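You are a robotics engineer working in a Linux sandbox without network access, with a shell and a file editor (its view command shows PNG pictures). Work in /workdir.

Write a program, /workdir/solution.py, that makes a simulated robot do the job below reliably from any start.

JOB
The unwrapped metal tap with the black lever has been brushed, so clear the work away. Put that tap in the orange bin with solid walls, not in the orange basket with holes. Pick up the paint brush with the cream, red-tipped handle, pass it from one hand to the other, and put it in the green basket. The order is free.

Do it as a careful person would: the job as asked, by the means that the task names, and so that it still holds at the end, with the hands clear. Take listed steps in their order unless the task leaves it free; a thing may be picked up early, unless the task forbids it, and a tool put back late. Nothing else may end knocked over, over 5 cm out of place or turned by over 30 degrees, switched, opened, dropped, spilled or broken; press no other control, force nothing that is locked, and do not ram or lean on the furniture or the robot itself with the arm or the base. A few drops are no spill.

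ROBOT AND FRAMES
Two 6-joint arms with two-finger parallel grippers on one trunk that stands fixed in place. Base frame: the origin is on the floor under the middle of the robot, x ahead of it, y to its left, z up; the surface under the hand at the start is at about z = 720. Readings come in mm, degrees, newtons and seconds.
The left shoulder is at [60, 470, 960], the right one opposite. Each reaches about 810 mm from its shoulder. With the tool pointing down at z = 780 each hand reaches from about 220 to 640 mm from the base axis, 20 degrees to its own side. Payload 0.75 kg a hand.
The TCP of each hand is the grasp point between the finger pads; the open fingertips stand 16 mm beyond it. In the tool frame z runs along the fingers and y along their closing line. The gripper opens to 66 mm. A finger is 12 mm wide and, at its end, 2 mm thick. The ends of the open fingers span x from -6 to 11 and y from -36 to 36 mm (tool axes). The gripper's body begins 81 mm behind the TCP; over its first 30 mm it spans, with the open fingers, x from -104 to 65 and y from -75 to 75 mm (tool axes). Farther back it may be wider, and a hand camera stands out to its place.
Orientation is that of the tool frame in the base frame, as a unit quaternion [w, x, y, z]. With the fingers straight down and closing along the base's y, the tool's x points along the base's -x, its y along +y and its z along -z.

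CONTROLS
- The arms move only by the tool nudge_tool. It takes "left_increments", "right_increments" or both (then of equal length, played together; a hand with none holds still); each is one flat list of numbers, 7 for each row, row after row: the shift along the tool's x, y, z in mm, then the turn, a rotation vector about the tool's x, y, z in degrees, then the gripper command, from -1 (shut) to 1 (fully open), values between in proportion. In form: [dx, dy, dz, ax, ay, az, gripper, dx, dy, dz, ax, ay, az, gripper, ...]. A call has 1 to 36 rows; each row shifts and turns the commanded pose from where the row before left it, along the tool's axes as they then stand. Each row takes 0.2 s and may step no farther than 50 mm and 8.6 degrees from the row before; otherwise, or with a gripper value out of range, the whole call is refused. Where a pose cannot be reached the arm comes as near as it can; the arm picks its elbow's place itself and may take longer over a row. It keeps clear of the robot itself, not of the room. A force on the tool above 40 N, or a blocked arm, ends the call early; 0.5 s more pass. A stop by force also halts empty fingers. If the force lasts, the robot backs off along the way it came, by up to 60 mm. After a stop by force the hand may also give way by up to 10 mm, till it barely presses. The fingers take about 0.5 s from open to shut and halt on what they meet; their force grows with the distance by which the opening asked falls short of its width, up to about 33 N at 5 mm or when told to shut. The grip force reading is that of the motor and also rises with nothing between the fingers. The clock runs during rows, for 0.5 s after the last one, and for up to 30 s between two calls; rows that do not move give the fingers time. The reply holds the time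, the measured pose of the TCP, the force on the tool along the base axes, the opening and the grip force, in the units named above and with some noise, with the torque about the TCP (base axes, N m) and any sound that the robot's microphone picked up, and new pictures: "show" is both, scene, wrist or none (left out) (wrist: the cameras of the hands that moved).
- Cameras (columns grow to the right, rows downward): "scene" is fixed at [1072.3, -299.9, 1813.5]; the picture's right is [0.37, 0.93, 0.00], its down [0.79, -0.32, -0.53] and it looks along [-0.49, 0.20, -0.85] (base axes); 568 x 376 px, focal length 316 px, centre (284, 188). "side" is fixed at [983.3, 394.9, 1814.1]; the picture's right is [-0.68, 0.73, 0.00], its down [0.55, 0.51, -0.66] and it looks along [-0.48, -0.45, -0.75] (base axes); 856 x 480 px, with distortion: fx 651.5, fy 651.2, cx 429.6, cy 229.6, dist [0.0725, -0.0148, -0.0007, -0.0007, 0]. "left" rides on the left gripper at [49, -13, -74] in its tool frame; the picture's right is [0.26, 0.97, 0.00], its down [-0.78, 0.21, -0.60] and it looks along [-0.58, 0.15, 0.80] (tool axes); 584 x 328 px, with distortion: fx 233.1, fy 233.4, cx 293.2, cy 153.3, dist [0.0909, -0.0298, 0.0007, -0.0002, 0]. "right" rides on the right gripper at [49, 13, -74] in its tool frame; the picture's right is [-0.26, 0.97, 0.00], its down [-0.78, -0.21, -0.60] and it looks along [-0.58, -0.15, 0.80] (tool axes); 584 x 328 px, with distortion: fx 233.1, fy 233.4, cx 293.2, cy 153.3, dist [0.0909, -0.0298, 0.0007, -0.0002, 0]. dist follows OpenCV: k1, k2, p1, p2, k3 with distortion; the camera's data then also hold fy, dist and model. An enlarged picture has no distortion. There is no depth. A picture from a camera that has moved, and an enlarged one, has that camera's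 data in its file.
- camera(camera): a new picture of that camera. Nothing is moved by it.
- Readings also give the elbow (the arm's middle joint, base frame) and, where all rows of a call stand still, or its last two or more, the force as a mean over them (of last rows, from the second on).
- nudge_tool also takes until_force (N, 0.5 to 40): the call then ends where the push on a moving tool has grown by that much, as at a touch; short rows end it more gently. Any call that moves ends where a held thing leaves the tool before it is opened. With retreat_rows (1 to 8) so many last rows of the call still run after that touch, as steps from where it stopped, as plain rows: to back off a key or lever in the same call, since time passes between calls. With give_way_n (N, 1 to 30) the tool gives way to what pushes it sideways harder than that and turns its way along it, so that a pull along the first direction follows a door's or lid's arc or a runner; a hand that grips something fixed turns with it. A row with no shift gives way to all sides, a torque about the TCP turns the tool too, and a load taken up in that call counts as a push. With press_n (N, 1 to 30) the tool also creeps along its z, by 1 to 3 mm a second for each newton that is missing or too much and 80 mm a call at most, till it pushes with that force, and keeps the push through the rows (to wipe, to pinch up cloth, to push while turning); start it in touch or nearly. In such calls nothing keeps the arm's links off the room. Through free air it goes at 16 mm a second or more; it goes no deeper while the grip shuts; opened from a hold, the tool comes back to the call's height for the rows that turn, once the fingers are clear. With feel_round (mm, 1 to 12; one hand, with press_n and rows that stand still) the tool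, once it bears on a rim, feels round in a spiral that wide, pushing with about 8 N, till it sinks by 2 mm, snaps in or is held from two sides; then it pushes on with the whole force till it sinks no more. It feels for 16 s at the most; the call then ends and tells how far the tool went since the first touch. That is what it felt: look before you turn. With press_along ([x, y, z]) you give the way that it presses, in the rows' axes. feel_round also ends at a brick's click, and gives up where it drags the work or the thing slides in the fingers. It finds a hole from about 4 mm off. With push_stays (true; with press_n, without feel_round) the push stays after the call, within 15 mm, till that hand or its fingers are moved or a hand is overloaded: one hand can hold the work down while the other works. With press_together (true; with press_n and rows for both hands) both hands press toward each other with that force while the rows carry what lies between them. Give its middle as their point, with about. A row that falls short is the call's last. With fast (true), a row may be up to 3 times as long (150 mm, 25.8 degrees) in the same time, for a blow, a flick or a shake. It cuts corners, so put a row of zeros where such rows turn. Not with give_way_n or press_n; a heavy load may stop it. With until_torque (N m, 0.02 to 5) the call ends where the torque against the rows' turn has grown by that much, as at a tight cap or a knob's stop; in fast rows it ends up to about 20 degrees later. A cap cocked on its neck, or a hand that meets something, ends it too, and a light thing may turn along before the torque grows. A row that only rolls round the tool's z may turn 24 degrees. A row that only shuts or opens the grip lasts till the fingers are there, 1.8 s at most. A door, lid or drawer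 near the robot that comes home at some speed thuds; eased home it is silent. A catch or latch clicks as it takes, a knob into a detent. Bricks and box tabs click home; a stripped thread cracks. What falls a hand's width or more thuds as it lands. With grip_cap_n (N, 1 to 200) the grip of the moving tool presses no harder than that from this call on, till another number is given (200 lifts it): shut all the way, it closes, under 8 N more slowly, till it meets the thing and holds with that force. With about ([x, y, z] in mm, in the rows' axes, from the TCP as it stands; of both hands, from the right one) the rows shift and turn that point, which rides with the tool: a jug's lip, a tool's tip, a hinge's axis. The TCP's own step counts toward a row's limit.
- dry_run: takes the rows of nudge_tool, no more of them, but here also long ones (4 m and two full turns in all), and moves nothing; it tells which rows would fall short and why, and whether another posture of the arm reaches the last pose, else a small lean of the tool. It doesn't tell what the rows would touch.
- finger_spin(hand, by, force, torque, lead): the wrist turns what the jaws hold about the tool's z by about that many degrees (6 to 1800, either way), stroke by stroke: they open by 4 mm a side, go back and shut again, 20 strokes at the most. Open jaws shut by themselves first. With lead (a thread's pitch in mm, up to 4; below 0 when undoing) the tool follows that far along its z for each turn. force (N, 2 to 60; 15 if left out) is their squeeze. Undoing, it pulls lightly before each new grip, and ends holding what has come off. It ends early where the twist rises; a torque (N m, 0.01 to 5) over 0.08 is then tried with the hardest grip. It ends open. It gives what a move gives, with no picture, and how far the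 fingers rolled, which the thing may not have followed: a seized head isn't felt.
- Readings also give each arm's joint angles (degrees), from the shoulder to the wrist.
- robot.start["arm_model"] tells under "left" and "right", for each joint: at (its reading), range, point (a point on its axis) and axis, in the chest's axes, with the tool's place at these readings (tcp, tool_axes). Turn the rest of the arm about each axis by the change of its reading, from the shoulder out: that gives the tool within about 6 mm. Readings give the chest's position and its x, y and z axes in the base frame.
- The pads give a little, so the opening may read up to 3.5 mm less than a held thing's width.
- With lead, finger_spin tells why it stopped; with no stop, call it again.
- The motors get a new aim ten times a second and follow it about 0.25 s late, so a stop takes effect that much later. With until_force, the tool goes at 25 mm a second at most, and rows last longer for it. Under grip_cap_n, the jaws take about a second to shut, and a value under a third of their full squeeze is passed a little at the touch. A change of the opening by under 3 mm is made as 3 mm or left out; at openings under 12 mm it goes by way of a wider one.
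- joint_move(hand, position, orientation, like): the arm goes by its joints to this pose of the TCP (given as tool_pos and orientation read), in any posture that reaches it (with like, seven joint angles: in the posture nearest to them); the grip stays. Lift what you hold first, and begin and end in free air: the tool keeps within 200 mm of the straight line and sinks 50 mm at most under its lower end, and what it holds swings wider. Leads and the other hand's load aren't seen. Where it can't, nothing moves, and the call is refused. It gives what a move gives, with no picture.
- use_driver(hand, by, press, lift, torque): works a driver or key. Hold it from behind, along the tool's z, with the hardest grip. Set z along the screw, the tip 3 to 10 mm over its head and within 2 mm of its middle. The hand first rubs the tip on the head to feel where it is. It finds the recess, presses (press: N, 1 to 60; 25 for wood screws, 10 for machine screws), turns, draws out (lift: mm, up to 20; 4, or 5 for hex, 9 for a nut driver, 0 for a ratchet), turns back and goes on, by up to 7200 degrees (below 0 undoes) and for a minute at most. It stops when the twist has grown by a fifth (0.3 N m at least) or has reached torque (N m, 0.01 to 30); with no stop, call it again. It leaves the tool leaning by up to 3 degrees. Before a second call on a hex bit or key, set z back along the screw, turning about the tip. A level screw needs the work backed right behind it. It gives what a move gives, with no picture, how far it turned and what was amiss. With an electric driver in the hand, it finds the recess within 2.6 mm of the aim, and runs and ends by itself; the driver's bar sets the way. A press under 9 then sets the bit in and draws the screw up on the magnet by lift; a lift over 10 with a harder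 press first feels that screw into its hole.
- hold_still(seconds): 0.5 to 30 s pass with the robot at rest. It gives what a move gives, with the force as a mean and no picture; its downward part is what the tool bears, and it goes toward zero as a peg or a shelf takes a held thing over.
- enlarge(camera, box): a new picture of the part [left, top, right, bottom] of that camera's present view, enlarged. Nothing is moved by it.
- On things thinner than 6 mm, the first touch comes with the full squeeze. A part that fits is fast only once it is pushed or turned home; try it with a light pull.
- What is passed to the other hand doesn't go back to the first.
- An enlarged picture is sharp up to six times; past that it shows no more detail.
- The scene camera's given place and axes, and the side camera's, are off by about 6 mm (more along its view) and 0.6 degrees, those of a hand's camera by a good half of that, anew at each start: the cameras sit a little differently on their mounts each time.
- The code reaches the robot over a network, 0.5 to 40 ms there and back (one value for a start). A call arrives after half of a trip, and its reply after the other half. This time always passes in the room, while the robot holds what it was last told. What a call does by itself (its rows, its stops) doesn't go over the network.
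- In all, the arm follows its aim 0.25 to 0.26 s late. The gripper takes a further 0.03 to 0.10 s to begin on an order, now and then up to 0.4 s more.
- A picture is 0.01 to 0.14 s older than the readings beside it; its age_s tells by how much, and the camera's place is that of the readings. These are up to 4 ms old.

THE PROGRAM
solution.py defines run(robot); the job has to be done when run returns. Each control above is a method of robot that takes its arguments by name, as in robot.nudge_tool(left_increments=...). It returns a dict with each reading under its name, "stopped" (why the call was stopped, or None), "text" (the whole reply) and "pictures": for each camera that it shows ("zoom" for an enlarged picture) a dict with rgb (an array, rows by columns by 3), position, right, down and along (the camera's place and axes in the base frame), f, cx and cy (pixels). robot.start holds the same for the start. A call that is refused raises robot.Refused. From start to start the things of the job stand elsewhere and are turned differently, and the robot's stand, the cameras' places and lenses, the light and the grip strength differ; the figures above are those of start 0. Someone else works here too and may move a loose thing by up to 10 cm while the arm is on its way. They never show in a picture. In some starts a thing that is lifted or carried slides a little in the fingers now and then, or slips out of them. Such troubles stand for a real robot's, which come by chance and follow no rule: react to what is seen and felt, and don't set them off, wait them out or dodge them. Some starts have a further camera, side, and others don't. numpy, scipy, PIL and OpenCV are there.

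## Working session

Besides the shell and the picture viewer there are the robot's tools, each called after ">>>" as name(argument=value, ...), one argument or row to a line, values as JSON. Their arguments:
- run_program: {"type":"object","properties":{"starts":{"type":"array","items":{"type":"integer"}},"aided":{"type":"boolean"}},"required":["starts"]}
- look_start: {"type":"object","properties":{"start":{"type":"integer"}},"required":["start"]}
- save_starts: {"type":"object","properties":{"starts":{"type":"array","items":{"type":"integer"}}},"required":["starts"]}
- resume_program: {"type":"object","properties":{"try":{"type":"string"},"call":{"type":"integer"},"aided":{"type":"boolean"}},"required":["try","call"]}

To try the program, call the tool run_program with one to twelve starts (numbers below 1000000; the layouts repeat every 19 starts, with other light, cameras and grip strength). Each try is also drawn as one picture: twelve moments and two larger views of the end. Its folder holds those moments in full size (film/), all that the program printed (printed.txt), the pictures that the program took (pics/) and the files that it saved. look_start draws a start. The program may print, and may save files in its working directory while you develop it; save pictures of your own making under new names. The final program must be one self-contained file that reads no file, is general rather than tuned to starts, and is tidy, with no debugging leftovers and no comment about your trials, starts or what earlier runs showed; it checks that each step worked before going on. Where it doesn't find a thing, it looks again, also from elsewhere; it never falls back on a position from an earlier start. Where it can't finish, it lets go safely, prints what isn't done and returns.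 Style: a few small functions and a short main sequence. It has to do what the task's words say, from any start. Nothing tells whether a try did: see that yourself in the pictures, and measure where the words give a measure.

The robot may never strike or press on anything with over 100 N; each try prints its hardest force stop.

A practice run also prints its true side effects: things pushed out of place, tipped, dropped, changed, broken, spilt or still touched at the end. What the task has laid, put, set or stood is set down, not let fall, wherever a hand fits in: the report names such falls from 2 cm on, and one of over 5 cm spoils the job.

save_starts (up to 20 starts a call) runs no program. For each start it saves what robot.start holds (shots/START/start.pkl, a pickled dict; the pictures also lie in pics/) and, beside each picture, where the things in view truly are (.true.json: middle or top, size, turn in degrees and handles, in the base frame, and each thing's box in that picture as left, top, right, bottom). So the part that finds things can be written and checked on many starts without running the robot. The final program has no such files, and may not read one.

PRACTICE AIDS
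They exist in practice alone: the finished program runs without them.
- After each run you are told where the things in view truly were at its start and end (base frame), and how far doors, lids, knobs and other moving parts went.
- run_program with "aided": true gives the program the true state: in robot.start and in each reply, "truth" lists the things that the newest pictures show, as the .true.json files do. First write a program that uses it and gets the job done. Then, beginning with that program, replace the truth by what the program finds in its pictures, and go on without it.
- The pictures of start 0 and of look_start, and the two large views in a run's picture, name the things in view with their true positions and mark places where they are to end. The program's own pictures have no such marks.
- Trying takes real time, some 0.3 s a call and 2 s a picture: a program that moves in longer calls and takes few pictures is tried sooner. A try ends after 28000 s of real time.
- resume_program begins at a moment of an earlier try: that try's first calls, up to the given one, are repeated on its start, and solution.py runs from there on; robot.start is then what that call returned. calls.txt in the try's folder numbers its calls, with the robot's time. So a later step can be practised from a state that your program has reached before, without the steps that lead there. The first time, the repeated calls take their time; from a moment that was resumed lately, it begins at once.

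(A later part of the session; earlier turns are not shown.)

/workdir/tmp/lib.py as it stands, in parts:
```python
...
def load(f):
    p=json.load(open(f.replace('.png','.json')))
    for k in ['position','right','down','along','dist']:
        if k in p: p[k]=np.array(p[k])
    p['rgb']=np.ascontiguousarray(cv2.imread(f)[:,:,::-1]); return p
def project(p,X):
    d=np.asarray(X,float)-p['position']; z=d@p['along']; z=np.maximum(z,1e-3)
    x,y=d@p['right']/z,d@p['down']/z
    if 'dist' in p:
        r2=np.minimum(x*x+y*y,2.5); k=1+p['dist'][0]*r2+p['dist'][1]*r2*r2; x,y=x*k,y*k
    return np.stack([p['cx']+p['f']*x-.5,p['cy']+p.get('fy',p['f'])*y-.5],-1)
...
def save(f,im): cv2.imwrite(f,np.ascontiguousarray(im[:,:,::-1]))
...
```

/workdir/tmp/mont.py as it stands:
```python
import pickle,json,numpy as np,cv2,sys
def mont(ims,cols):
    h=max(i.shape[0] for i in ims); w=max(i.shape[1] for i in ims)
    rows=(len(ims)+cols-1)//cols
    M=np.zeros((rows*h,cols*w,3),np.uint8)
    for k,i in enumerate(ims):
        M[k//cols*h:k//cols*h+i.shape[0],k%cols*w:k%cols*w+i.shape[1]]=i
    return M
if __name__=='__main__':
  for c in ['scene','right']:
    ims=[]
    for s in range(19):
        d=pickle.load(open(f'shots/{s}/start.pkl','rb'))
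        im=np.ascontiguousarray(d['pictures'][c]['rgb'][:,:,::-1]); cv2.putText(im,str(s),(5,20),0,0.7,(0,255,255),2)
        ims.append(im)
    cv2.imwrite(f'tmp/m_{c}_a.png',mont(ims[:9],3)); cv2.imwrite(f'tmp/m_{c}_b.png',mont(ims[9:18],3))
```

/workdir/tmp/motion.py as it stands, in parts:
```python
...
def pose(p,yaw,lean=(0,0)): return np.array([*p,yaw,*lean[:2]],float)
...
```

>>> run_program(
  starts=[24,26,27,28,29,30,31,32,33,34,35,36],
  aided=true,
)

```text
start 24: the program ran to its end; ended at 112 s after 107 calls; force stops 0; side effects: none; picture: runs/006_start24/film.png
truly, at the start (base frame, mm): black-lever tap middle [372.0, -316.0, 733.0], turned 16.0 degrees; parts bin middle [773.0, -335.0, 887.0], turned -93.0 degrees; paint brush middle [419.0, -28.0, 726.0], turned 60.0 degrees; plastic basket middle [391.0, 373.0, 769.0], turned -166.0 degrees
truly, at the end (base frame, mm): black-lever tap middle [714.0, -336.0, 856.0], turned -9.0 degrees; parts bin middle [765.0, -335.0, 887.0], turned -92.0 degrees; paint brush middle [367.0, -188.0, 726.0], turned 77.0 degrees; plastic basket middle [403.0, 377.0, 769.0], turned -167.0 degrees; ball valve middle [388.0, -460.0, 738.0], turned -90.0 degrees; ball valve handle middle [418.0, -460.0, 730.0], turned to 0.0 degrees (shut 0.0, open 90.0); hinge leaf middle [671.0, -315.0, 834.0], turned to -0.0 degrees (shut 0.0, open 175.0); butt hinge middle [691.0, -315.0, 841.0], turned -92.0 degrees; small bag of hinges middle [689.0, -325.0, 834.0]; butt hinge middle [693.0, -315.0, 838.0], turned -92.0 degrees; butt hinge middle [698.0, -315.0, 831.0], turned -92.0 degrees; tap flange middle [691.0, -365.0, 826.0], turned -87.0 degrees; wooden footstool middle [708.0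, 285.0, 770.0], turned -55.0 degrees; sleeved lime-handled tap middle [709.0, -201.0, 888.0], turned 177.0 degrees; soap dish middle [674.0, -131.0, 863.0], turned -88.0 degrees; butt hinge middle [700.0, -315.0, 824.0], turned -89.0 degrees
truly, parts that move: black-lever tap handle turns from 0 (shut) to 90 (open) degrees: 0 at the start, 0 to 0 on the way, 0 at the end; ball valve handle turns from 0 (shut) to 90 (open) degrees: 0 at the start, 0 to 0 on the way, 0 at the end; hinge leaf turns from 0 (shut) to 175 (open) degrees: -0 at the start, -0 to -0 on the way, -0 at the end; long-lever tap handle turns from 0 (shut) to 90 (open) degrees: 0 at the start, 0 to 0.1 on the way, 0.1 at the end; valve box lid turns from 0 (shut) to 170 (open) degrees: -0 at the start, -0 to -0 on the way, -0 at the end

start 26: the program ran to its end; ended at 108 s after 98 calls; force stops 0; side effects: none; picture: runs/006_start26/film.png
truly, at the start (base frame, mm): black-lever tap middle [305.0, -299.0, 734.0], turned 90.0 degrees; parts bin middle [773.0, -335.0, 887.0], turned -93.0 degrees; paint brush middle [427.0, -209.0, 726.0], turned 73.0 degrees; plastic basket middle [390.0, 291.0, 769.0], turned -163.0 degrees; black-lever tap handle middle [262.0, -282.0, 729.0], turned to -0.0 degrees (shut 0.0, open 90.0)
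truly, at the end (base frame, mm): black-lever tap middle [734.0, -331.0, 853.0], turned 4.0 degrees; parts bin middle [773.0, -335.0, 887.0], turned -93.0 degrees; paint brush middle [388.0, 295.0, 729.0], turned 107.0 degrees; plastic basket middle [395.0, 292.0, 769.0], turned -163.0 degrees; ball valve middle [388.0, -460.0, 738.0], turned -90.0 degrees; ball valve handle middle [418.0, -460.0, 730.0], turned to 0.0 degrees (shut 0.0, open 90.0); hinge leaf middle [680.0, -314.0, 837.0], turned to 0.0 degrees (shut 0.0, open 175.0); rubber band middle [715.0, 256.0, 821.0]; wooden footstool middle [708.0, 285.0, 770.0], turned -55.0 degrees; butt hinge middle [701.0, -315.0, 841.0], turned -93.0 degrees; small bag of hinges middle [698.0, -325.0, 833.0]; sleeved lime-handled tap middle [709.0, -201.0, 888.0], turned 177.0 degrees; soap dish middle [674.0, -131.0, 863.0], turned -88.0 degrees; sleeved brass tap middle [706.0, -131.0, 897.0], turned 84.0 degrees; black-lever tap handle middle [748.0, -290.0, 834.0], turned to 0.0 degrees (shut 0.0, open 90.0); sleeved red-dot chrome tap middle [726.0, -134.0, 861.0], turned 93.0 degrees
truly, parts that move: black-lever tap handle turns from 0 (shut) to 90 (open) degrees: -0 at the start, -0 to -0 on the way, 0 at the end; ball valve handle turns from 0 (shut) to 90 (open) degrees: 0 at the start, 0 to 0 on the way, 0 at the end; hinge leaf turns from 0 (shut) to 175 (open) degrees: -0 at the start, -0 to -0 on the way, 0 at the end; long-lever tap handle turns from 0 (shut) to 90 (open) degrees: 0 at the start, 0 to 0.1 on the way, 0.1 at the end; valve box lid turns from 0 (shut) to 170 (open) degrees: -0 at the start, -0 to -0 on the way, -0 at the end

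start 27: the program ran to its end; ended at 115 s after 108 calls; force stops 0; side effects: none; picture: runs/006_start27/film.png
truly, at the start (base frame, mm): black-lever tap middle [346.0, -336.0, 733.0], turned -146.0 degrees; parts bin middle [773.0, -334.0, 887.0], turned -93.0 degrees; paint brush middle [391.0, -138.0, 726.0], turned 34.0 degrees; plastic basket middle [386.0, 247.0, 769.0], turned -20.0 degrees; black-lever tap handle middle [356.0, -382.0, 729.0], turned to 0.0 degrees (shut 0.0, open 90.0); ball valve middle [388.0, -460.0, 738.0], turned -90.0 degrees
truly, at the end (base frame, mm): black-lever tap middle [730.0, -324.0, 852.0], turned 6.0 degrees; parts bin middle [770.0, -334.0, 887.0], turned -93.0 degrees; paint brush middle [357.0, -197.0, 726.0], turned 87.0 degrees; plastic basket middle [395.0, 244.0, 769.0], turned -20.0 degrees; ball valve middle [388.0, -460.0, 738.0], turned -90.0 degrees; ball valve handle middle [418.0, -460.0, 730.0], turned to 0.0 degrees (shut 0.0, open 90.0); hinge leaf middle [676.0, -310.0, 837.0], turned to -0.0 degrees (shut 0.0, open 175.0); butt hinge middle [697.0, -311.0, 840.0], turned -92.0 degrees; rubber band middle [715.0, 256.0, 821.0]; small bag of hinges middle [695.0, -320.0, 834.0]; butt hinge middle [698.0, -311.0, 837.0], turned -92.0 degrees; wooden footstool middle [708.0, 285.0, 770.0], turned -55.0 degrees; soap dish middle [674.0, -131.0, 863.0], turned -88.0 degrees; sleeved lime-handled tap middle [709.0, -201.0, 888.0], turned 177.0 degrees; butt hinge middle [702.0, -311.0, 831.0], turned -92.0 degrees; tap flange middle [697.0, -361.0, 825.0], turned -86.0 degrees
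truly, parts that move: black-lever tap handle turns from 0 (shut) to 90 (open) degrees: 0 at the start, 0 to 0 on the way, 0 at the end; ball valve handle turns from 0 (shut) to 90 (open) degrees: 0 at the start, 0 to 0 on the way, 0 at the end; hinge leaf turns from 0 (shut) to 175 (open) degrees: -0 at the start, -0 to -0 on the way, -0 at the end; long-lever tap handle turns from 0 (shut) to 90 (open) degrees: 0 at the start, 0 to 0.1 on the way, 0.1 at the end; valve box lid turns from 0 (shut) to 170 (open) degrees: -0 at the start, -0 to -0 on the way, -0 at the end

start 28: the program ran to its end; ended at 103 s after 97 calls; force stops 0; side effects: none; picture: runs/006_start28/film.png
truly, at the start (base frame, mm): black-lever tap middle [350.0, -346.0, 733.0], turned -137.0 degrees; parts bin middle [773.0, -334.0, 887.0], turned -93.0 degrees; paint brush middle [422.0, -14.0, 726.0], turned -172.0 degrees; plastic basket middle [372.0, 321.0, 769.0], turned -10.0 degrees
truly, at the end (base frame, mm): black-lever tap middle [734.0, -330.0, 853.0], turned 6.0 degrees; parts bin middle [773.0, -334.0, 887.0], turned -93.0 degrees; paint brush middle [369.0, 317.0, 729.0], turned 79.0 degrees; plastic basket middle [372.0, 321.0, 769.0], turned -10.0 degrees; ball valve middle [388.0, -460.0, 738.0], turned -90.0 degrees; ball valve handle middle [418.0, -460.0, 730.0], turned to 0.0 degrees (shut 0.0, open 90.0); hinge leaf middle [680.0, -314.0, 837.0], turned to -0.0 degrees (shut 0.0, open 175.0); butt hinge middle [701.0, -315.0, 840.0], turned -92.0 degrees; small bag of hinges middle [699.0, -325.0, 833.0]; butt hinge middle [702.0, -315.0, 837.0], turned -92.0 degrees; sleeved lime-handled tap middle [709.0, -201.0, 888.0], turned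 177.0 degrees; soap dish middle [674.0, -131.0, 863.0], turned -88.0 degrees; tap flange middle [696.0, -365.0, 826.0], turned -88.0 degrees; butt hinge middle [706.0, -315.0, 831.0], turned -92.0 degrees; butt hinge middle [708.0, -314.0, 824.0], turned -89.0 degrees; rubber band middle [715.0, 256.0, 821.0]
truly, parts that move: black-lever tap handle turns from 0 (shut) to 90 (open) degrees: 0 at the start, 0 to 0 on the way, 0 at the end; ball valve handle turns from 0 (shut) to 90 (open) degrees: 0 at the start, 0 to 0 on the way, 0 at the end; hinge leaf turns from 0 (shut) to 175 (open) degrees: -0 at the start, -0 to -0 on the way, -0 at the end; long-lever tap handle turns from 0 (shut) to 90 (open) degrees: 0 at the start, 0 to 0 on the way, 0 at the end; valve box lid turns from 0 (shut) to 170 (open) degrees: -0 at the start, -0 to -0 on the way, -0 at the end

start 29: the program ran to its end; ended at 110 s after 104 calls; force stops 0; side effects: none; picture: runs/006_start29/film.png
truly, at the start (base frame, mm): black-lever tap middle [354.0, -271.0, 733.0], turned 63.0 degrees; parts bin middle [773.0, -334.0, 887.0], turned -93.0 degrees; paint brush middle [348.0, -76.0, 726.0], turned 39.0 degrees; plastic basket middle [410.0, 276.0, 769.0], turned -171.0 degrees; black-lever tap handle middle [324.0, -236.0, 729.0], turned to 0.0 degrees (shut 0.0, open 90.0)
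truly, at the end (base frame, mm): black-lever tap middle [732.0, -331.0, 853.0], turned 1.0 degrees; parts bin middle [769.0, -335.0, 887.0], turned -93.0 degrees; paint brush middle [414.0, 278.0, 729.0], turned 105.0 degrees; plastic basket middle [417.0, 279.0, 769.0], turned -171.0 degrees; ball valve middle [388.0, -460.0, 738.0], turned -90.0 degrees; ball valve handle middle [418.0, -460.0, 730.0], turned to 0.0 degrees (shut 0.0, open 90.0); rubber band middle [715.0, 256.0, 821.0]; hinge leaf middle [674.0, -308.0, 839.0], turned to -0.0 degrees (shut 0.0, open 175.0); wooden footstool middle [708.0, 285.0, 770.0], turned -55.0 degrees; butt hinge middle [696.0, -309.0, 840.0], turned -91.0 degrees; small bag of hinges middle [693.0, -320.0, 834.0]; butt hinge middle [700.0, -309.0, 837.0], turned -91.0 degrees; butt hinge middle [703.0, -308.0, 831.0], turned -91.0 degrees; tap flange middle [696.0, -359.0, 825.0], turned -87.0 degrees; sleeved lime-handled tap middle [709.0, -201.0, 888.0], turned 177.0 degrees; soap dish middle [673.0, -131.0, 863.0], turned -88.0 degrees
truly, parts that move: black-lever tap handle turns from 0 (shut) to 90 (open) degrees: 0 at the start, 0 to 0 on the way, 0 at the end; ball valve handle turns from 0 (shut) to 90 (open) degrees: 0 at the start, 0 to 0 on the way, 0 at the end; hinge leaf turns from 0 (shut) to 175 (open) degrees: -0 at the start, -0 to -0 on the way, -0 at the end; long-lever tap handle turns from 0 (shut) to 90 (open) degrees: 0 at the start, 0 to 0.3 on the way, 0.3 at the end; valve box lid turns from 0 (shut) to 170 (open) degrees: -0 at the start, -0 to -0 on the way, -0 at the end

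start 30: the program ran to its end; ended at 106 s after 105 calls; force stops 0; side effects: none; picture: runs/006_start30/film.png
truly, at the start (base frame, mm): black-lever tap middle [397.0, -224.0, 733.0], turned 78.0 degrees; parts bin middle [773.0, -335.0, 887.0], turned -93.0 degrees; paint brush middle [366.0, -13.0, 726.0], turned -141.0 degrees; plastic basket middle [394.0, 319.0, 769.0], turned -174.0 degrees; black-lever tap handle middle [359.0, -198.0, 729.0], turned to 0.0 degrees (shut 0.0, open 90.0)
truly, at the end (base frame, mm): black-lever tap middle [728.0, -329.0, 853.0], turned 5.0 degrees; parts bin middle [770.0, -335.0, 887.0], turned -93.0 degrees; paint brush middle [392.0, 304.0, 729.0], turned 94.0 degrees; plastic basket middle [393.0, 319.0, 769.0], turned -174.0 degrees; ball valve middle [388.0, -460.0, 738.0], turned -90.0 degrees; ball valve handle middle [418.0, -460.0, 730.0], turned to 0.0 degrees (shut 0.0, open 90.0); hinge leaf middle [675.0, -308.0, 837.0], turned to -0.0 degrees (shut 0.0, open 175.0); rubber band middle [715.0, 256.0, 821.0]; wooden footstool middle [708.0, 285.0, 770.0], turned -55.0 degrees; butt hinge middle [696.0, -309.0, 840.0], turned -93.0 degrees; small bag of hinges middle [694.0, -320.0, 833.0]; sleeved lime-handled tap middle [709.0, -201.0, 888.0], turned 177.0 degrees; soap dish middle [674.0, -131.0, 863.0], turned -88.0 degrees; tap flange middle [697.0, -360.0, 825.0], turned -87.0 degrees; sleeved brass tap middle [706.0, -131.0, 897.0], turned 84.0 degrees; black-lever tap handle middle [741.0, -288.0, 834.0], turned to 0.0 degrees (shut 0.0, open 90.0)
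truly, parts that move: black-lever tap handle turns from 0 (shut) to 90 (open) degrees: 0 at the start, 0 to 0 on the way, 0 at the end; ball valve handle turns from 0 (shut) to 90 (open) degrees: 0 at the start, 0 to 0 on the way, 0 at the end; hinge leaf turns from 0 (shut) to 175 (open) degrees: -0 at the start, -0 to -0 on the way, -0 at the end; long-lever tap handle turns from 0 (shut) to 90 (open) degrees: 0 at the start, 0 to 0.1 on the way, 0.1 at the end; hinge leaf turns from 0 (shut) to 175 (open) degrees: -0 at the start, -0 to -0 on the way, -0 at the end; hinge leaf turns from 0 (shut) to 175 (open) degrees: 5.1 at the start, 5.1 to 5.1 on the way, 5.1 at the end

start 31: the program ran to its end; ended at 111 s after 106 calls; force stops 0; side effects: none; picture: runs/006_start31/film.png
truly, at the start (base frame, mm): black-lever tap middle [339.0, -314.0, 733.0], turned -170.0 degrees; parts bin middle [773.0, -285.0, 887.0], turned -93.0 degrees; paint brush middle [398.0, -16.0, 726.0], turned -131.0 degrees; plastic basket middle [389.0, 288.0, 769.0], turned 5.0 degrees
truly, at the end (base frame, mm): black-lever tap middle [731.0, -275.0, 853.0], turned 1.0 degrees; parts bin middle [772.0, -285.0, 887.0], turned -93.0 degrees; paint brush middle [391.0, 299.0, 729.0], turned 96.0 degrees; plastic basket middle [397.0, 289.0, 769.0], turned 5.0 degrees; ball valve middle [388.0, -410.0, 738.0], turned -90.0 degrees; ball valve handle middle [418.0, -410.0, 730.0], turned to 0.0 degrees (shut 0.0, open 90.0); hinge leaf middle [678.0, -263.0, 836.0], turned to -0.0 degrees (shut 0.0, open 175.0); rubber band middle [715.0, 306.0, 821.0]; butt hinge middle [698.0, -264.0, 841.0], turned -92.0 degrees; small bag of hinges middle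 [696.0, -273.0, 833.0]; wooden footstool middle [708.0, 335.0, 770.0], turned -55.0 degrees; butt hinge middle [700.0, -264.0, 837.0], turned -93.0 degrees; tap flange middle [700.0, -314.0, 825.0], turned -85.0 degrees; butt hinge middle [704.0, -264.0, 831.0], turned -92.0 degrees; butt hinge middle [706.0, -263.0, 824.0], turned -90.0 degrees; sleeved lime-handled tap middle [709.0, -151.0, 888.0], turned 177.0 degrees
truly, parts that move: black-lever tap handle turns from 0 (shut) to 90 (open) degrees: 0 at the start, 0 to 0 on the way, 0 at the end; ball valve handle turns from 0 (shut) to 90 (open) degrees: 0 at the start, 0 to 0 on the way, 0 at the end; hinge leaf turns from 0 (shut) to 175 (open) degrees: -0 at the start, -0 to -0 on the way, -0 at the end; long-lever tap handle turns from 0 (shut) to 90 (open) degrees: 0 at the start, 0 to 0.1 on the way, 0.1 at the end

start 32: the program ran to its end; ended at 112 s after 104 calls; force stops 0; side effects: none; picture: runs/006_start32/film.png
truly, at the start (base frame, mm): black-lever tap middle [445.0, -302.0, 733.0], turned 88.0 degrees; parts bin middle [773.0, -334.0, 887.0], turned -93.0 degrees; paint brush middle [427.0, -106.0, 726.0], turned 46.0 degrees; plastic basket middle [398.0, 281.0, 769.0], turned -169.0 degrees; black-lever tap handle middle [403.0, -283.0, 729.0], turned to 0.0 degrees (shut 0.0, open 90.0)
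truly, at the end (base frame, mm): black-lever tap middle [735.0, -334.0, 853.0], turned 6.0 degrees; parts bin middle [774.0, -334.0, 887.0], turned -93.0 degrees; paint brush middle [402.0, -207.0, 726.0], turned 71.0 degrees; plastic basket middle [383.0, 278.0, 769.0], turned -169.0 degrees; ball valve middle [388.0, -460.0, 738.0], turned -90.0 degrees; ball valve handle middle [418.0, -460.0, 730.0], turned to 0.0 degrees (shut 0.0, open 90.0); rubber band middle [715.0, 256.0, 821.0]; hinge leaf middle [679.0, -313.0, 838.0], turned to -0.0 degrees (shut 0.0, open 175.0); wooden footstool middle [708.0, 285.0, 770.0], turned -55.0 degrees; butt hinge middle [700.0, -314.0, 840.0], turned -93.0 degrees; small bag of hinges middle [696.0, -326.0, 833.0]; butt hinge middle [701.0, -313.0, 836.0], turned -93.0 degrees; soap dish middle [673.0, -131.0, 863.0], turned -87.0 degrees; sleeved lime-handled tap middle [709.0, -201.0, 887.0], turned 178.0 degrees; butt hinge middle [705.0, -313.0, 831.0], turned -93.0 degrees; tap flange middle [696.0, -365.0, 826.0], turned -88.0 degrees
truly, parts that move: black-lever tap handle turns from 0 (shut) to 90 (open) degrees: 0 at the start, 0 to 0 on the way, 0 at the end; ball valve handle turns from 0 (shut) to 90 (open) degrees: 0 at the start, 0 to 0 on the way, 0 at the end; hinge leaf turns from 0 (shut) to 175 (open) degrees: -0 at the start, -0 to -0 on the way, -0 at the end; long-lever tap handle turns from 0 (shut) to 90 (open) degrees: 0 at the start, 0 to 0.1 on the way, 0 at the end; hinge leaf turns from 0 (shut) to 175 (open) degrees: -0 at the start, -0 to -0 on the way, -0 at the end; hinge leaf turns from 0 (shut) to 175 (open) degrees: 0 at the start, 0 to 0 on the way, 0 at the end; hinge leaf turns from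 0 (shut) to 175 (open) degrees: -0 at the start, -0 to -0 on the way, -0 at the end; hinge leaf turns from 0 (shut) to 175 (open) degrees: 0 at the start, 0 to 0 on the way, 0 at the end

start 33: the program ran to its end; ended at 118 s after 106 calls; force stops 0; side effects: none; picture: runs/006_start33/film.png
truly, at the start (base frame, mm): black-lever tap middle [405.0, -247.0, 733.0], turned 126.0 degrees; parts bin middle [773.0, -335.0, 887.0], turned -93.0 degrees; paint brush middle [404.0, -29.0, 726.0], turned 57.0 degrees; plastic basket middle [397.0, 263.0, 769.0], turned 167.0 degrees; black-lever tap handle middle [360.0, -259.0, 729.0], turned to 0.0 degrees (shut 0.0, open 90.0)
truly, at the end (base frame, mm): black-lever tap middle [727.0, -331.0, 853.0], turned 7.0 degrees; parts bin middle [768.0, -335.0, 887.0], turned -92.0 degrees; paint brush middle [398.0, 269.0, 729.0], turned 76.0 degrees; plastic basket middle [397.0, 263.0, 769.0], turned 167.0 degrees; ball valve middle [388.0, -460.0, 738.0], turned -90.0 degrees; ball valve handle middle [418.0, -460.0, 730.0], turned to 0.0 degrees (shut 0.0, open 90.0); hinge leaf middle [673.0, -309.0, 837.0], turned to -0.0 degrees (shut 0.0, open 175.0); rubber band middle [715.0, 256.0, 821.0]; wooden footstool middle [708.0, 285.0, 770.0], turned -55.0 degrees; butt hinge middle [694.0, -310.0, 840.0], turned -92.0 degrees; small bag of hinges middle [692.0, -321.0, 833.0]; butt hinge middle [696.0, -310.0, 837.0], turned -92.0 degrees; butt hinge middle [699.0, -309.0, 831.0], turned -92.0 degrees; soap dish middle [673.0, -131.0, 863.0], turned -88.0 degrees; sleeved lime-handled tap middle [709.0, -201.0, 888.0], turned 177.0 degrees; tap flange middle [694.0, -360.0, 825.0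], turned -86.0 degrees
truly, parts that move: black-lever tap handle turns from 0 (shut) to 90 (open) degrees: 0 at the start, 0 to 0.1 on the way, 0.1 at the end; ball valve handle turns from 0 (shut) to 90 (open) degrees: 0 at the start, 0 to 0 on the way, 0 at the end; hinge leaf turns from 0 (shut) to 175 (open) degrees: -0 at the start, -0 to -0 on the way, -0 at the end; long-lever tap handle turns from 0 (shut) to 90 (open) degrees: 0 at the start, 0 to 0.1 on the way, 0.1 at the end; valve box lid turns from 0 (shut) to 170 (open) degrees: -0 at the start, -0 to -0 on the way, -0 at the end

start 34: the program ran to its end; ended at 107 s after 104 calls; force stops 0; side effects: none; picture: runs/006_start34/film.png
truly, at the start (base frame, mm): black-lever tap middle [330.0, -240.0, 733.0], turned -18.0 degrees; parts bin middle [773.0, -334.0, 887.0], turned -93.0 degrees; paint brush middle [339.0, -48.0, 726.0], turned 63.0 degrees; plastic basket middle [397.0, 247.0, 769.0], turned 169.0 degrees; black-lever tap handle middle [360.0, -205.0, 729.0], turned to 0.0 degrees (shut 0.0, open 90.0)
truly, at the end (base frame, mm): black-lever tap middle [732.0, -324.0, 853.0], turned -5.0 degrees; parts bin middle [770.0, -333.0, 887.0], turned -93.0 degrees; paint brush middle [406.0, -209.0, 726.0], turned 104.0 degrees; plastic basket middle [409.0, 244.0, 769.0], turned 168.0 degrees; ball valve middle [388.0, -460.0, 738.0], turned -90.0 degrees; ball valve handle middle [418.0, -460.0, 730.0], turned to 0.0 degrees (shut 0.0, open 90.0); hinge leaf middle [676.0, -311.0, 837.0], turned to -0.0 degrees (shut 0.0, open 175.0); rubber band middle [715.0, 256.0, 821.0]; wooden footstool middle [708.0, 285.0, 770.0], turned -55.0 degrees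; butt hinge middle [697.0, -313.0, 841.0], turned -94.0 degrees; small bag of hinges middle [696.0, -322.0, 833.0]; butt hinge middle [698.0, -312.0, 837.0], turned -92.0 degrees; soap dish middle [673.0, -132.0, 863.0], turned -87.0 degrees; sleeved lime-handled tap middle [708.0, -201.0, 887.0], turned 178.0 degrees; butt hinge middle [702.0, -312.0, 831.0], turned -92.0 degrees; tap flange middle [695.0, -362.0, 826.0], turned -88.0 degrees
truly, parts that move: black-lever tap handle turns from 0 (shut) to 90 (open) degrees: 0 at the start, 0 to 0 on the way, 0 at the end; ball valve handle turns from 0 (shut) to 90 (open) degrees: 0 at the start, 0 to 0 on the way, 0 at the end; hinge leaf turns from 0 (shut) to 175 (open) degrees: -0 at the start, -0 to -0 on the way, -0 at the end; long-lever tap handle turns from 0 (shut) to 90 (open) degrees: 0 at the start, 0 to 0.1 on the way, 0.1 at the end; valve box lid turns from 0 (shut) to 170 (open) degrees: -0 at the start, -0 to -0 on the way, -0 at the end

start 35: the program ran to its end; ended at 112 s after 105 calls; force stops 0; side effects: none; picture: runs/006_start35/film.png
truly, at the start (base frame, mm): black-lever tap middle [449.0, -315.0, 733.0], turned 56.0 degrees; parts bin middle [773.0, -335.0, 887.0], turned -93.0 degrees; paint brush middle [362.0, -39.0, 726.0], turned 54.0 degrees; plastic basket middle [389.0, 388.0, 769.0], turned -171.0 degrees; black-lever tap handle middle [423.0, -277.0, 729.0], turned to 0.0 degrees (shut 0.0, open 90.0)
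truly, at the end (base frame, mm): black-lever tap middle [729.0, -330.0, 853.0], turned 5.0 degrees; parts bin middle [769.0, -335.0, 887.0], turned -92.0 degrees; paint brush middle [380.0, 384.0, 729.0], turned 98.0 degrees; plastic basket middle [377.0, 387.0, 769.0], turned -172.0 degrees; ball valve middle [388.0, -460.0, 738.0], turned -90.0 degrees; ball valve handle middle [418.0, -460.0, 730.0], turned to 0.0 degrees (shut 0.0, open 90.0); hinge leaf middle [675.0, -309.0, 836.0], turned to -0.0 degrees (shut 0.0, open 175.0); butt hinge middle [695.0, -309.0, 841.0], turned -92.0 degrees; small bag of hinges middle [693.0, -320.0, 833.0]; sleeved lime-handled tap middle [709.0, -201.0, 888.0], turned 177.0 degrees; tap flange middle [696.0, -360.0, 825.0], turned -87.0 degrees; soap dish middle [673.0, -131.0, 863.0], turned -88.0 degrees; wooden footstool middle [708.0, 285.0, 770.0], turned -55.0 degrees; rubber band middle [715.0, 256.0, 821.0]; sleeved brass tap middle [706.0, -131.0, 897.0], turned 84.0 degrees; black-lever tap handle middle [741.0, -289.0, 834.0], turned to 0.0 degrees (shut 0.0, open 90.0)
truly, parts that move: black-lever tap handle turns from 0 (shut) to 90 (open) degrees: 0 at the start, 0 to 0 on the way, 0 at the end; ball valve handle turns from 0 (shut) to 90 (open) degrees: 0 at the start, 0 to 0 on the way, 0 at the end; hinge leaf turns from 0 (shut) to 175 (open) degrees: -0 at the start, -0 to -0 on the way, -0 at the end; long-lever tap handle turns from 0 (shut) to 90 (open) degrees: 0 at the start, 0 to 0.1 on the way, 0.1 at the end; valve box lid turns from 0 (shut) to 170 (open) degrees: -0 at the start, -0 to -0 on the way, -0 at the end

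start 36: the program ran to its end; ended at 113 s after 109 calls; force stops 0; side effects: none; picture: runs/006_start36/film.png
truly, at the start (base frame, mm): black-lever tap middle [322.0, -290.0, 734.0], turned 131.0 degrees; parts bin middle [773.0, -285.0, 887.0], turned -93.0 degrees; paint brush middle [370.0, -88.0, 726.0], turned -54.0 degrees; plastic basket middle [394.0, 334.0, 769.0], turned -3.0 degrees; black-lever tap handle middle [278.0, -305.0, 729.0], turned to -0.0 degrees (shut 0.0, open 90.0)
truly, at the end (base frame, mm): black-lever tap middle [732.0, -278.0, 853.0], turned -1.0 degrees; parts bin middle [769.0, -285.0, 887.0], turned -92.0 degrees; paint brush middle [395.0, 349.0, 729.0], turned 89.0 degrees; plastic basket middle [403.0, 336.0, 769.0], turned -3.0 degrees; ball valve middle [388.0, -410.0, 738.0], turned -90.0 degrees; ball valve handle middle [418.0, -410.0, 730.0], turned to 0.0 degrees (shut 0.0, open 90.0); hinge leaf middle [676.0, -260.0, 835.0], turned to -0.0 degrees (shut 0.0, open 175.0); rubber band middle [715.0, 306.0, 821.0]; wooden footstool middle [708.0, 335.0, 770.0], turned -55.0 degrees; butt hinge middle [697.0, -261.0, 840.0], turned -90.0 degrees; small bag of hinges middle [695.0, -270.0, 833.0]; butt hinge middle [700.0, -261.0, 837.0], turned -90.0 degrees; butt hinge middle [705.0, -260.0, 833.0], turned -90.0 degrees; sleeved lime-handled tap middle [709.0, -151.0, 888.0], turned 177.0 degrees; soap dish middle [674.0, -81.0, 863.0], turned -88.0 degrees; sleeved blue-sticker tap middle [699.0, -460.0, 837.0], turned 91.0 degrees
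truly, parts that move: black-lever tap handle turns from 0 (shut) to 90 (open) degrees: -0 at the start, -0 to -0 on the way, 0 at the end; ball valve handle turns from 0 (shut) to 90 (open) degrees: 0 at the start, 0 to 0 on the way, 0 at the end; hinge leaf turns from 0 (shut) to 175 (open) degrees: -0 at the start, -0 to -0 on the way, -0 at the end; long-lever tap handle turns from 0 (shut) to 90 (open) degrees: 0 at the start, 0 to 0.1 on the way, 0.1 at the end
```

```bash
cd /workdir/runs; for s in 24 27 32 34; do echo == $s; grep -E "^(move|grip|feel).*(stopped|left the|thud)|PIC brush(held|offer|near|both|passed)" 006_start$s/log.txt | sed 's/  */ /g' | cut -c1-330; done; grep -h -iE "sound|heard|thud" 006_start*/log.txt | sort | uniq -c | cut -c1-200 | tail -5; for s in 26 28 29 30 31 33 35 36; do grep -hE "PIC brush(offer|near|over)" 006_start$s/log.txt | sed 's/.*in tool//' | tr '\n' ' '; echo; done
```

```text
== 24
 PIC brushheld [415.0, -35.0, 772.0] 64.0 2 in tool [-43.4 2.6 7.4]
 PIC brushoffer [387.0, -82.0, 913.0] 40.0 93 in tool [-40. 8.2 8.5]
 PIC brushnear [391.0, -88.0, 913.0] 68.0 96 in tool [ 5.2 -8.2 14.5]
 PIC brushboth [391.0, -89.0, 912.0] 81.0 99 in tool [ 5.6 -3. 11.3]
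grip r t 89.6 aim [400. -90. 880. 90. 0. 90.] err [-3.6 -2.9 -7.8] [-0.9 0.9 -0.2] F [-3.8 -0.2 2.1] gap 66.0 0.2 q [ 115.1 76.9 -155.1] ['thud']
 PIC brushpassed [381.0, -167.0, 805.0] 84.0 131 in tool [111.2 -11.7 91.4]
 PIC brushheld2 [381.0, -167.0, 805.0] 84.0 131 in tool [111.2 -11.7 91.4]
== 27
 PIC brushheld [382.0, -143.0, 781.0] 38.0 3 in tool [-44.7 -1.6 10.3]
 PIC brushoffer [381.0, -76.0, 911.0] -46.0 88 in tool [-39.1 15. 15. ]
 PIC brushnear [385.0, -92.0, 909.0] 91.0 104 in tool [ 8.7 -15.3 15.6]
 PIC brushboth [386.0, -94.0, 908.0] 94.0 107 in tool [ 9.9 -6.4 13.1]
grip r t 94.2 aim [400. -90. 880. 90. 0. 90.] err [-3. -1.6 -7.2] [-0.6 0.8 0. ] F [-5.2 -3.3 5.4] gap 65.9 0.0 q [ 115.1 77.1 -155. ] ['thud']
 PIC brushpassed [362.0, -159.0, 802.0] 85.0 134 in tool [115. -29.1 80.1]
 PIC brushheld2 [362.0, -159.0, 801.0] 85.0 134 in tool [116. -29.1 80.1]
== 32
 PIC brushheld [423.0, -114.0, 781.0] 46.0 2 in tool [-42.3 -3.3 9.9]
 PIC brushoffer [428.0, -93.0, 920.0] -88.0 86 in tool [-48.3 -30.9 -2. ]
 PIC brushnear [432.0, -101.0, 919.0] 65.0 91 in tool [-1.9 31. 24.3]
 PIC brushboth [427.0, -101.0, 919.0] 72.0 96 in tool [-2.1 31. 19.6]
 PIC brushpassed [409.0, -186.0, 806.0] 70.0 130 in tool [109.6 14.3 106.5]
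 PIC brushheld2 [409.0, -186.0, 806.0] 70.0 130 in tool [109.6 14.3 106.5]
== 34
 PIC brushheld [333.0, -56.0, 778.0] 72.0 2 in tool [-44.1 -0.2 12.7]
 PIC brushoffer [367.0, -66.0, 912.0] -38.0 86 in tool [-39.1 29.5 24. ]
 PIC brushnear [373.0, -95.0, 908.0] 87.0 113 in tool [ 8.7 -29.2 20.4]
 PIC brushboth [375.0, -99.0, 906.0] 90.0 117 in tool [ 11.5 -19.7 19. ]
 PIC brushpassed [397.0, -174.0, 809.0] 103.0 127 in tool [106.8 3.5 95.8]
 PIC brushheld2 [397.0, -174.0, 809.0] 102.0 127 in tool [106.8 3.5 95.8]
      1 grip r t 89.6 aim [400. -90. 880.  90.   0.  90.] err [-3.6 -2.9 -7.8] [-0.9  0.9 -0.2] F [-3.8 -0.2  2.1] gap 66.0 0.2 q [ 115.1   76.9 -155.1]  ['thud']
      1 grip r t 94.2 aim [400. -90. 880.  90.   0.  90.] err [-3.  -1.6 -7.2] [-0.6  0.8  0. ] F [-5.2 -3.3  5.4] gap 65.9 0.0 q [ 115.1   77.1 -155. ]  ['thud']
 [-37.8   5.7  13.3]  [ 7.3 -2.  -2.8]  [ 5.8  1.7 -3.5] 
 [-54.5  -9.7   0.1]  [-8.  13.   9.9]  [-3.  -0.7 15.4] 
 [-45.8   3.6  17.4]  [-1.  -1.1 -6.7]  [ 0.8 -2.5 -0.6] 
 [-51.    2.   10.8]  [-5.9  1.4 -0.1]  [-12.6   0.3  -6.4] 
 [-40.1   3.9  15.4]  [ 7.8 -1.5 -4.5]  [12.  -1.7  4.1] 
 [-43.4 -12.6   0.9]  [ 2.6 15.1  9.1]  [10.  -0.6 10. ] 
 [-43.8   7.9  15.7]  [ 0.2 -4.8 -5. ]  [  6.3   0.9 -13.4] 
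 [-37.3  10.   14.5]  [ 8.9 -7.9 -3.1]  [19.9 -1.5 -0.1] 
```

```bash
cd /workdir
cd tmp; python3 -c "
from lib import *
import os
for d in sorted(glob.glob('../runs/006_*')):
    D=pickle.load(open(d+'/data.pkl','rb')); t0=D['survey']['truth']
    print(d[-2:],[int(np.linalg.norm(np.subtract(D[k]['truth'][n]['centre'],t0[n]['centre']))) for k,n in [('tapdown','black-lever tap'),('brushdown','paint brush'),('tapover','parts bin'),('brushover','plastic basket')]],end='; ')
ims=[]
for c in ['right','left']:
    acc=[]
    for s in range(20):
        d=pickle.load(open(f'../shots/{s}/start.pkl','rb')); p=d['pictures'][c]; acc.append(p['rgb'].max(2)<48)
    m=np.uint8(np.mean(acc,0)*255); im=cv2.cvtColor(cv2.resize(m[60:230,130:460],None,fx=2.5,fy=2.5),cv2.COLOR_GRAY2RGB)
    R=Rot.from_quat(d[c+'_orientation'],scalar_first=True); P=np.array(d[c+'_tool_pos'])
    cs,_=cv2.findContours(np.uint8(m>127),cv2.RETR_EXTERNAL,cv2.CHAIN_APPROX_NONE)
    for k in sorted(cs,key=len)[-2:]:
        k=cv2.approxPolyDP(k,1.5,True)[:,0].astype(float); k=k[(k[:,0]>100)&(k[:,0]<500)]
        K=np.array([[p['f'],0,p['cx']],[0,p['fy'],p['cy']],[0,0,1]]); n=cv2.undistortPoints(k[:,None]+.5,K,p['dist'])[:,0]
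        r=R.inv().apply(p['along']+n[:,:1]*p['right']+n[:,1:]*p['down']); o=R.inv().apply(p['position']-P)
        y=33*np.sign(k[:,0].mean()-292); print(c,np.hstack([k,o+r*((y-o[1])/r[:,1:2])]).round(1).tolist())
    ims.append(im)
D=pickle.load(open('../runs/006_start26/data.pkl','rb'))
ims+=[cv2.resize(np.uint8(255*(D[k]['rgb'][60:230,130:460]/255)**.5),None,fx=2.5,fy=2.5) for k in ('survey','basket_near')]
save('a.png',mont(ims,2))
"
```

```text
24 [0, 0, 0, 0]; 26 [0, 0, 0, 0]; 27 [0, 0, 0, 0]; 28 [0, 0, 0, 0]; 29 [0, 0, 0, 0]; 30 [0, 0, 0, 0]; 31 [0, 0, 0, 0]; 32 [0, 0, 0, 0]; 33 [0, 0, 0, 0]; 34 [0, 0, 0, 0]; 35 [0, 0, 0, 0]; 36 [0, 0, 0, 0]; right [[371.0, 93.0, 7.8, 33.0, 11.7], [371.0, 110.0, -0.3, 33.0, 13.4], [378.0, 127.0, -2.9, 33.0, 4.1], [376.0, 129.0, -5.7, 33.0, 7.2], [382.0, 132.0, -2.0, 33.0, -1.0], [382.0, 137.0, -4.4, 33.0, -0.7], [391.0, 147.0, -1.9, 33.0, -10.5], [403.0, 170.0, -3.0, 33.0, -20.7], [403.0, 174.0, -4.6, 33.0, -20.7], [409.0, 181.0, -3.3, 33.0, -25.0], [409.0, 186.0, -5.3, 33.0, -25.1], [417.0, 192.0, -2.5, 33.0, -30.0], [415.0, 193.0, -4.0, 33.0, -28.9], [417.0, 204.0, -6.8, 33.0, -30.3], [424.0, 210.0, -4.6, 33.0, -34.1], [420.0, 211.0, -7.5, 33.0, -32.2], [420.0, 213.0, -8.2, 33.0, -32.2], [423.0, 211.0, -5.6, 33.0, -33.7], [431.0, 222.0, -4.7, 33.0, -37.6], [432.0, 230.0, -6.8, 33.0, -38.4], [438.0, 236.0, -5.4, 33.0, -40.9], [436.0, 240.0, -7.8, 33.0, -40.4], [442.0, 243.0, -5.4, 33.0, -42.6], [446.0, 253.0, -6.4, 33.0, -44.3], [445.0, 258.0, -8.5, 33.0, -44.3], [448.0, 258.0, -6.8, 33.0, -45.2], [446.0, 260.0, -8.5, 33.0, -44.7], [448.0, 259.0, -7.1, 33.0, -45.3], [454.0, 266.0, -6.1, 33.0, -47.3], [455.0, 273.0, -7.7, 33.0, -47.9], [460.0, 277.0, -6.3, 33.0, -49.4], [469.0, 296.0, -7.2, 33.0, -52.4], [467.0, 305.0, -10.7, 33.0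, -52.6], [472.0, 306.0, -8.5, 33.0, -53.6], [475.0, 310.0, -8.1, 33.0, -54.4], [474.0, 312.0, -9.1, 33.0, -54.3], [477.0, 310.0, -7.2, 33.0, -54.7], [478.0, 313.0, -7.5, 33.0, -55.1], [476.0, 314.0, -8.7, 33.0, -54.8], [481.0, 317.0, -7.2, 33.0, -55.8], [486.0, 327.0, -7.4, 33.0, -57.2], [389.0, 88.0, 18.3, 33.0, -9.5], [379.0, 89.0, 13.9, 33.0, 0.6], [377.0, 93.0, 11.4, 33.0, 3.2]]
right [[218.0, 130.0, 5.3, -33.0, 16.9], [214.0, 126.0, 8.3, -33.0, 15.4], [189.0, 139.0, 15.1, -33.0, -4.9], [185.0, 142.0, 15.7, -33.0, -7.7], [189.0, 139.0, 15.1, -33.0, -4.9], [191.0, 141.0, 14.0, -33.0, -4.6], [168.0, 155.0, 18.0, -33.0, -17.8], [166.0, 153.0, 18.9, -33.0, -18.0], [170.0, 149.0, 18.6, -33.0, -15.6], [161.0, 156.0, 19.6, -33.0, -20.3], [155.0, 157.0, 20.8, -33.0, -22.2], [149.0, 162.0, 21.2, -33.0, -24.9], [147.0, 161.0, 21.8, -33.0, -25.2], [101.0, 257.0, 16.7, -33.0, -48.1], [117.0, 244.0, 15.4, -33.0, -44.7], [124.0, 241.0, 14.4, -33.0, -43.4], [168.0, 198.0, 10.3, -33.0, -27.8], [170.0, 201.0, 9.2, -33.0, -28.0], [167.0, 202.0, 9.9, -33.0, -28.9], [168.0, 205.0, 9.1, -33.0, -29.3], [166.0, 207.0, 9.4, -33.0, -30.2], [173.0, 200.0, 8.5, -33.0, -27.0], [174.0, 202.0, 7.8, -33.0, -27.1], [129.0, 282.0, 8.0, -33.0, -48.8], [116.0, 317.0, 6.6, -33.0, -54.5], [110.0, 322.0, 7.3, -33.0, -55.5], [107.0, 321.0, 8.1, -33.0, -55.6], [104.0, 327.0, 8.0, -33.0, -56.5], [107.0, 327.0, 7.4, -33.0, -56.3], [106.0, 323.0, 8.1, -33.0, -55.9], [110.0, 325.0, 7.0, -33.0, -55.9], [109.0, 327.0, 7.0, -33.0, -56.2], [185.0, 327.0, -15.4, -33.0, -49.5], [203.0, 237.0, -9.7, -33.0, -27.2], [210.0, 211.0, -8.5, -33.0, -17.5], [214.0, 204.0, -9.3, -33.0, -13.6], [215.0, 183.0, -5.5, -33.0, -6.1], [218.0, 170.0, -4.3, -33.0, 0.4], [223.0, 161.0, -5.2, -33.0, 7.4], [224.0, 144.0, -1.6, -33.0, 15.6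]]
left [[212.0, 89.0, 10.4, -33.0, 6.8], [209.0, 89.0, 12.0, -33.0, 2.8], [208.0, 86.0, 13.6, -33.0, 1.4], [104.0, 307.0, -4.6, -33.0, -55.7], [104.0, 303.0, -3.7, -33.0, -55.5], [109.0, 298.0, -4.5, -33.0, -54.4], [110.0, 293.0, -3.7, -33.0, -53.9], [115.0, 288.0, -4.6, -33.0, -52.7], [115.0, 284.0, -3.6, -33.0, -52.5], [119.0, 281.0, -4.5, -33.0, -51.6], [125.0, 267.0, -3.5, -33.0, -49.5], [139.0, 245.0, -3.9, -33.0, -44.7], [140.0, 239.0, -2.7, -33.0, -44.1], [155.0, 216.0, -3.3, -33.0, -37.9], [158.0, 207.0, -2.0, -33.0, -36.3], [161.0, 205.0, -3.0, -33.0, -34.9], [164.0, 196.0, -1.6, -33.0, -33.2], [169.0, 194.0, -3.8, -33.0, -30.6], [175.0, 185.0, -4.2, -33.0, -26.8], [173.0, 183.0, -2.3, -33.0, -28.0], [176.0, 180.0, -3.0, -33.0, -26.1], [176.0, 175.0, -1.2, -33.0, -26.0], [193.0, 143.0, 0.3, -33.0, -12.9], [200.0, 138.0, -2.5, -33.0, -5.8], [202.0, 126.0, 1.3, -33.0, -3.9], [212.0, 109.0, 1.6, -33.0, 8.4], [214.0, 99.0, 4.8, -33.0, 10.7]]
left [[373.0, 131.0, 6.6, 33.0, 11.9], [366.0, 142.0, 0.3, 33.0, 12.6], [408.0, 327.0, -13.8, 33.0, -50.7], [487.0, 327.0, 7.8, 33.0, -57.1], [483.0, 319.0, 7.9, 33.0, -56.0], [481.0, 320.0, 7.4, 33.0, -55.9], [463.0, 277.0, 8.8, 33.0, -49.0], [432.0, 225.0, 8.7, 33.0, -36.5], [432.0, 219.0, 9.6, 33.0, -35.4], [420.0, 202.0, 9.1, 33.0, -29.5], [421.0, 200.0, 9.7, 33.0, -29.3], [426.0, 203.0, 10.6, 33.0, -31.1], [423.0, 199.0, 10.5, 33.0, -29.6], [424.0, 197.0, 11.1, 33.0, -29.4], [451.0, 225.0, 13.2, 33.0, -39.7], [487.0, 256.0, 16.0, 33.0, -48.5], [494.0, 258.0, 16.9, 33.0, -49.4], [484.0, 185.0, 24.8, 33.0, -38.2], [485.0, 183.0, 25.2, 33.0, -38.1], [482.0, 185.0, 24.5, 33.0, -37.9], [479.0, 182.0, 24.5, 33.0, -37.0], [476.0, 183.0, 23.9, 33.0, -36.7], [475.0, 180.0, 24.1, 33.0, -36.1], [472.0, 181.0, 23.5, 33.0, -35.8], [472.0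, 177.0, 24.1, 33.0, -35.1], [468.0, 178.0, 23.3, 33.0, -34.6], [462.0, 174.0, 22.9, 33.0, -32.9], [458.0, 175.0, 22.1, 33.0, -32.3], [458.0, 171.0, 22.7, 33.0, -31.6], [455.0, 173.0, 21.9, 33.0, -31.4], [443.0, 165.0, 20.9, 33.0, -27.3], [437.0, 165.0, 19.6, 33.0, -25.9], [437.0, 162.0, 20.1, 33.0, -25.2], [436.0, 164.0, 19.6, 33.0, -25.4], [433.0, 162.0, 19.3, 33.0, -24.2], [435.0, 160.0, 20.1, 33.0, -24.3], [430.0, 162.0, 18.6, 33.0, -23.4], [389.0, 133.0, 12.7, 33.0, 0.8], [381.0, 129.0, 10.6, 33.0, 7.1]]
```

View /workdir/tmp/a.png

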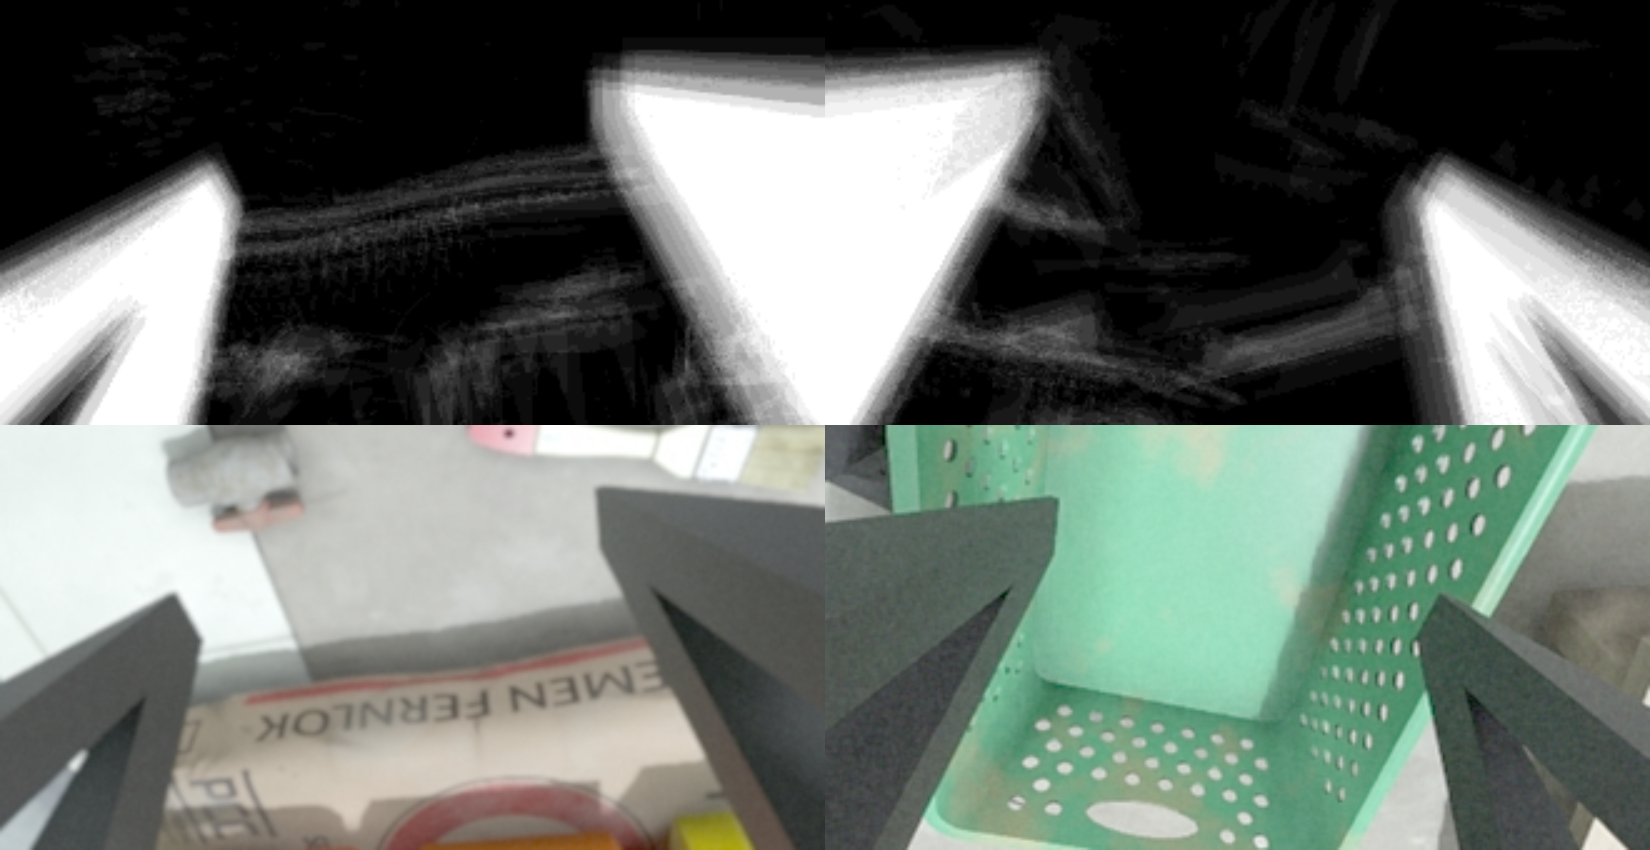

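```bash
cd /workdir/tmp; python3 -c "
from lib import *
D=pickle.load(open('../runs/006_start26/data.pkl','rb'))
def op(p,c,yaw,a,b,mm):
    A,B=np.meshgrid(np.arange(-a,a,mm),np.arange(b,-b,-mm)); y=np.radians(yaw)
    uv=project(p,np.array(c)+A[...,None]*[np.cos(y),np.sin(y),0]+B[...,None]*[-np.sin(y),np.cos(y),0]).astype(np.float32)
    return cv2.remap(p['rgb'],uv[...,0],uv[...,1],cv2.INTER_CUBIC)
t=D['scene_basket']['truth']['plastic basket']; c=t['centre']
ims=[op(D['scene_basket'],[*c[:2],819],t['yaw']+90,200,140,2/3),op(D['scene_basket'],[*c[:2],722],t['yaw']+90,200,140,2/3)]
p=load('../runs/002_start0/pics/003_zoom.png')
ims+=[op(p,[773,-335,956],-3,200,140,2/3),D['basket_far']['rgb'],D['bin_far']['rgb'],D['bin_near']['rgb']]
save('a.png',mont(ims,3)[:750])
"
```

```text
(no output)
```

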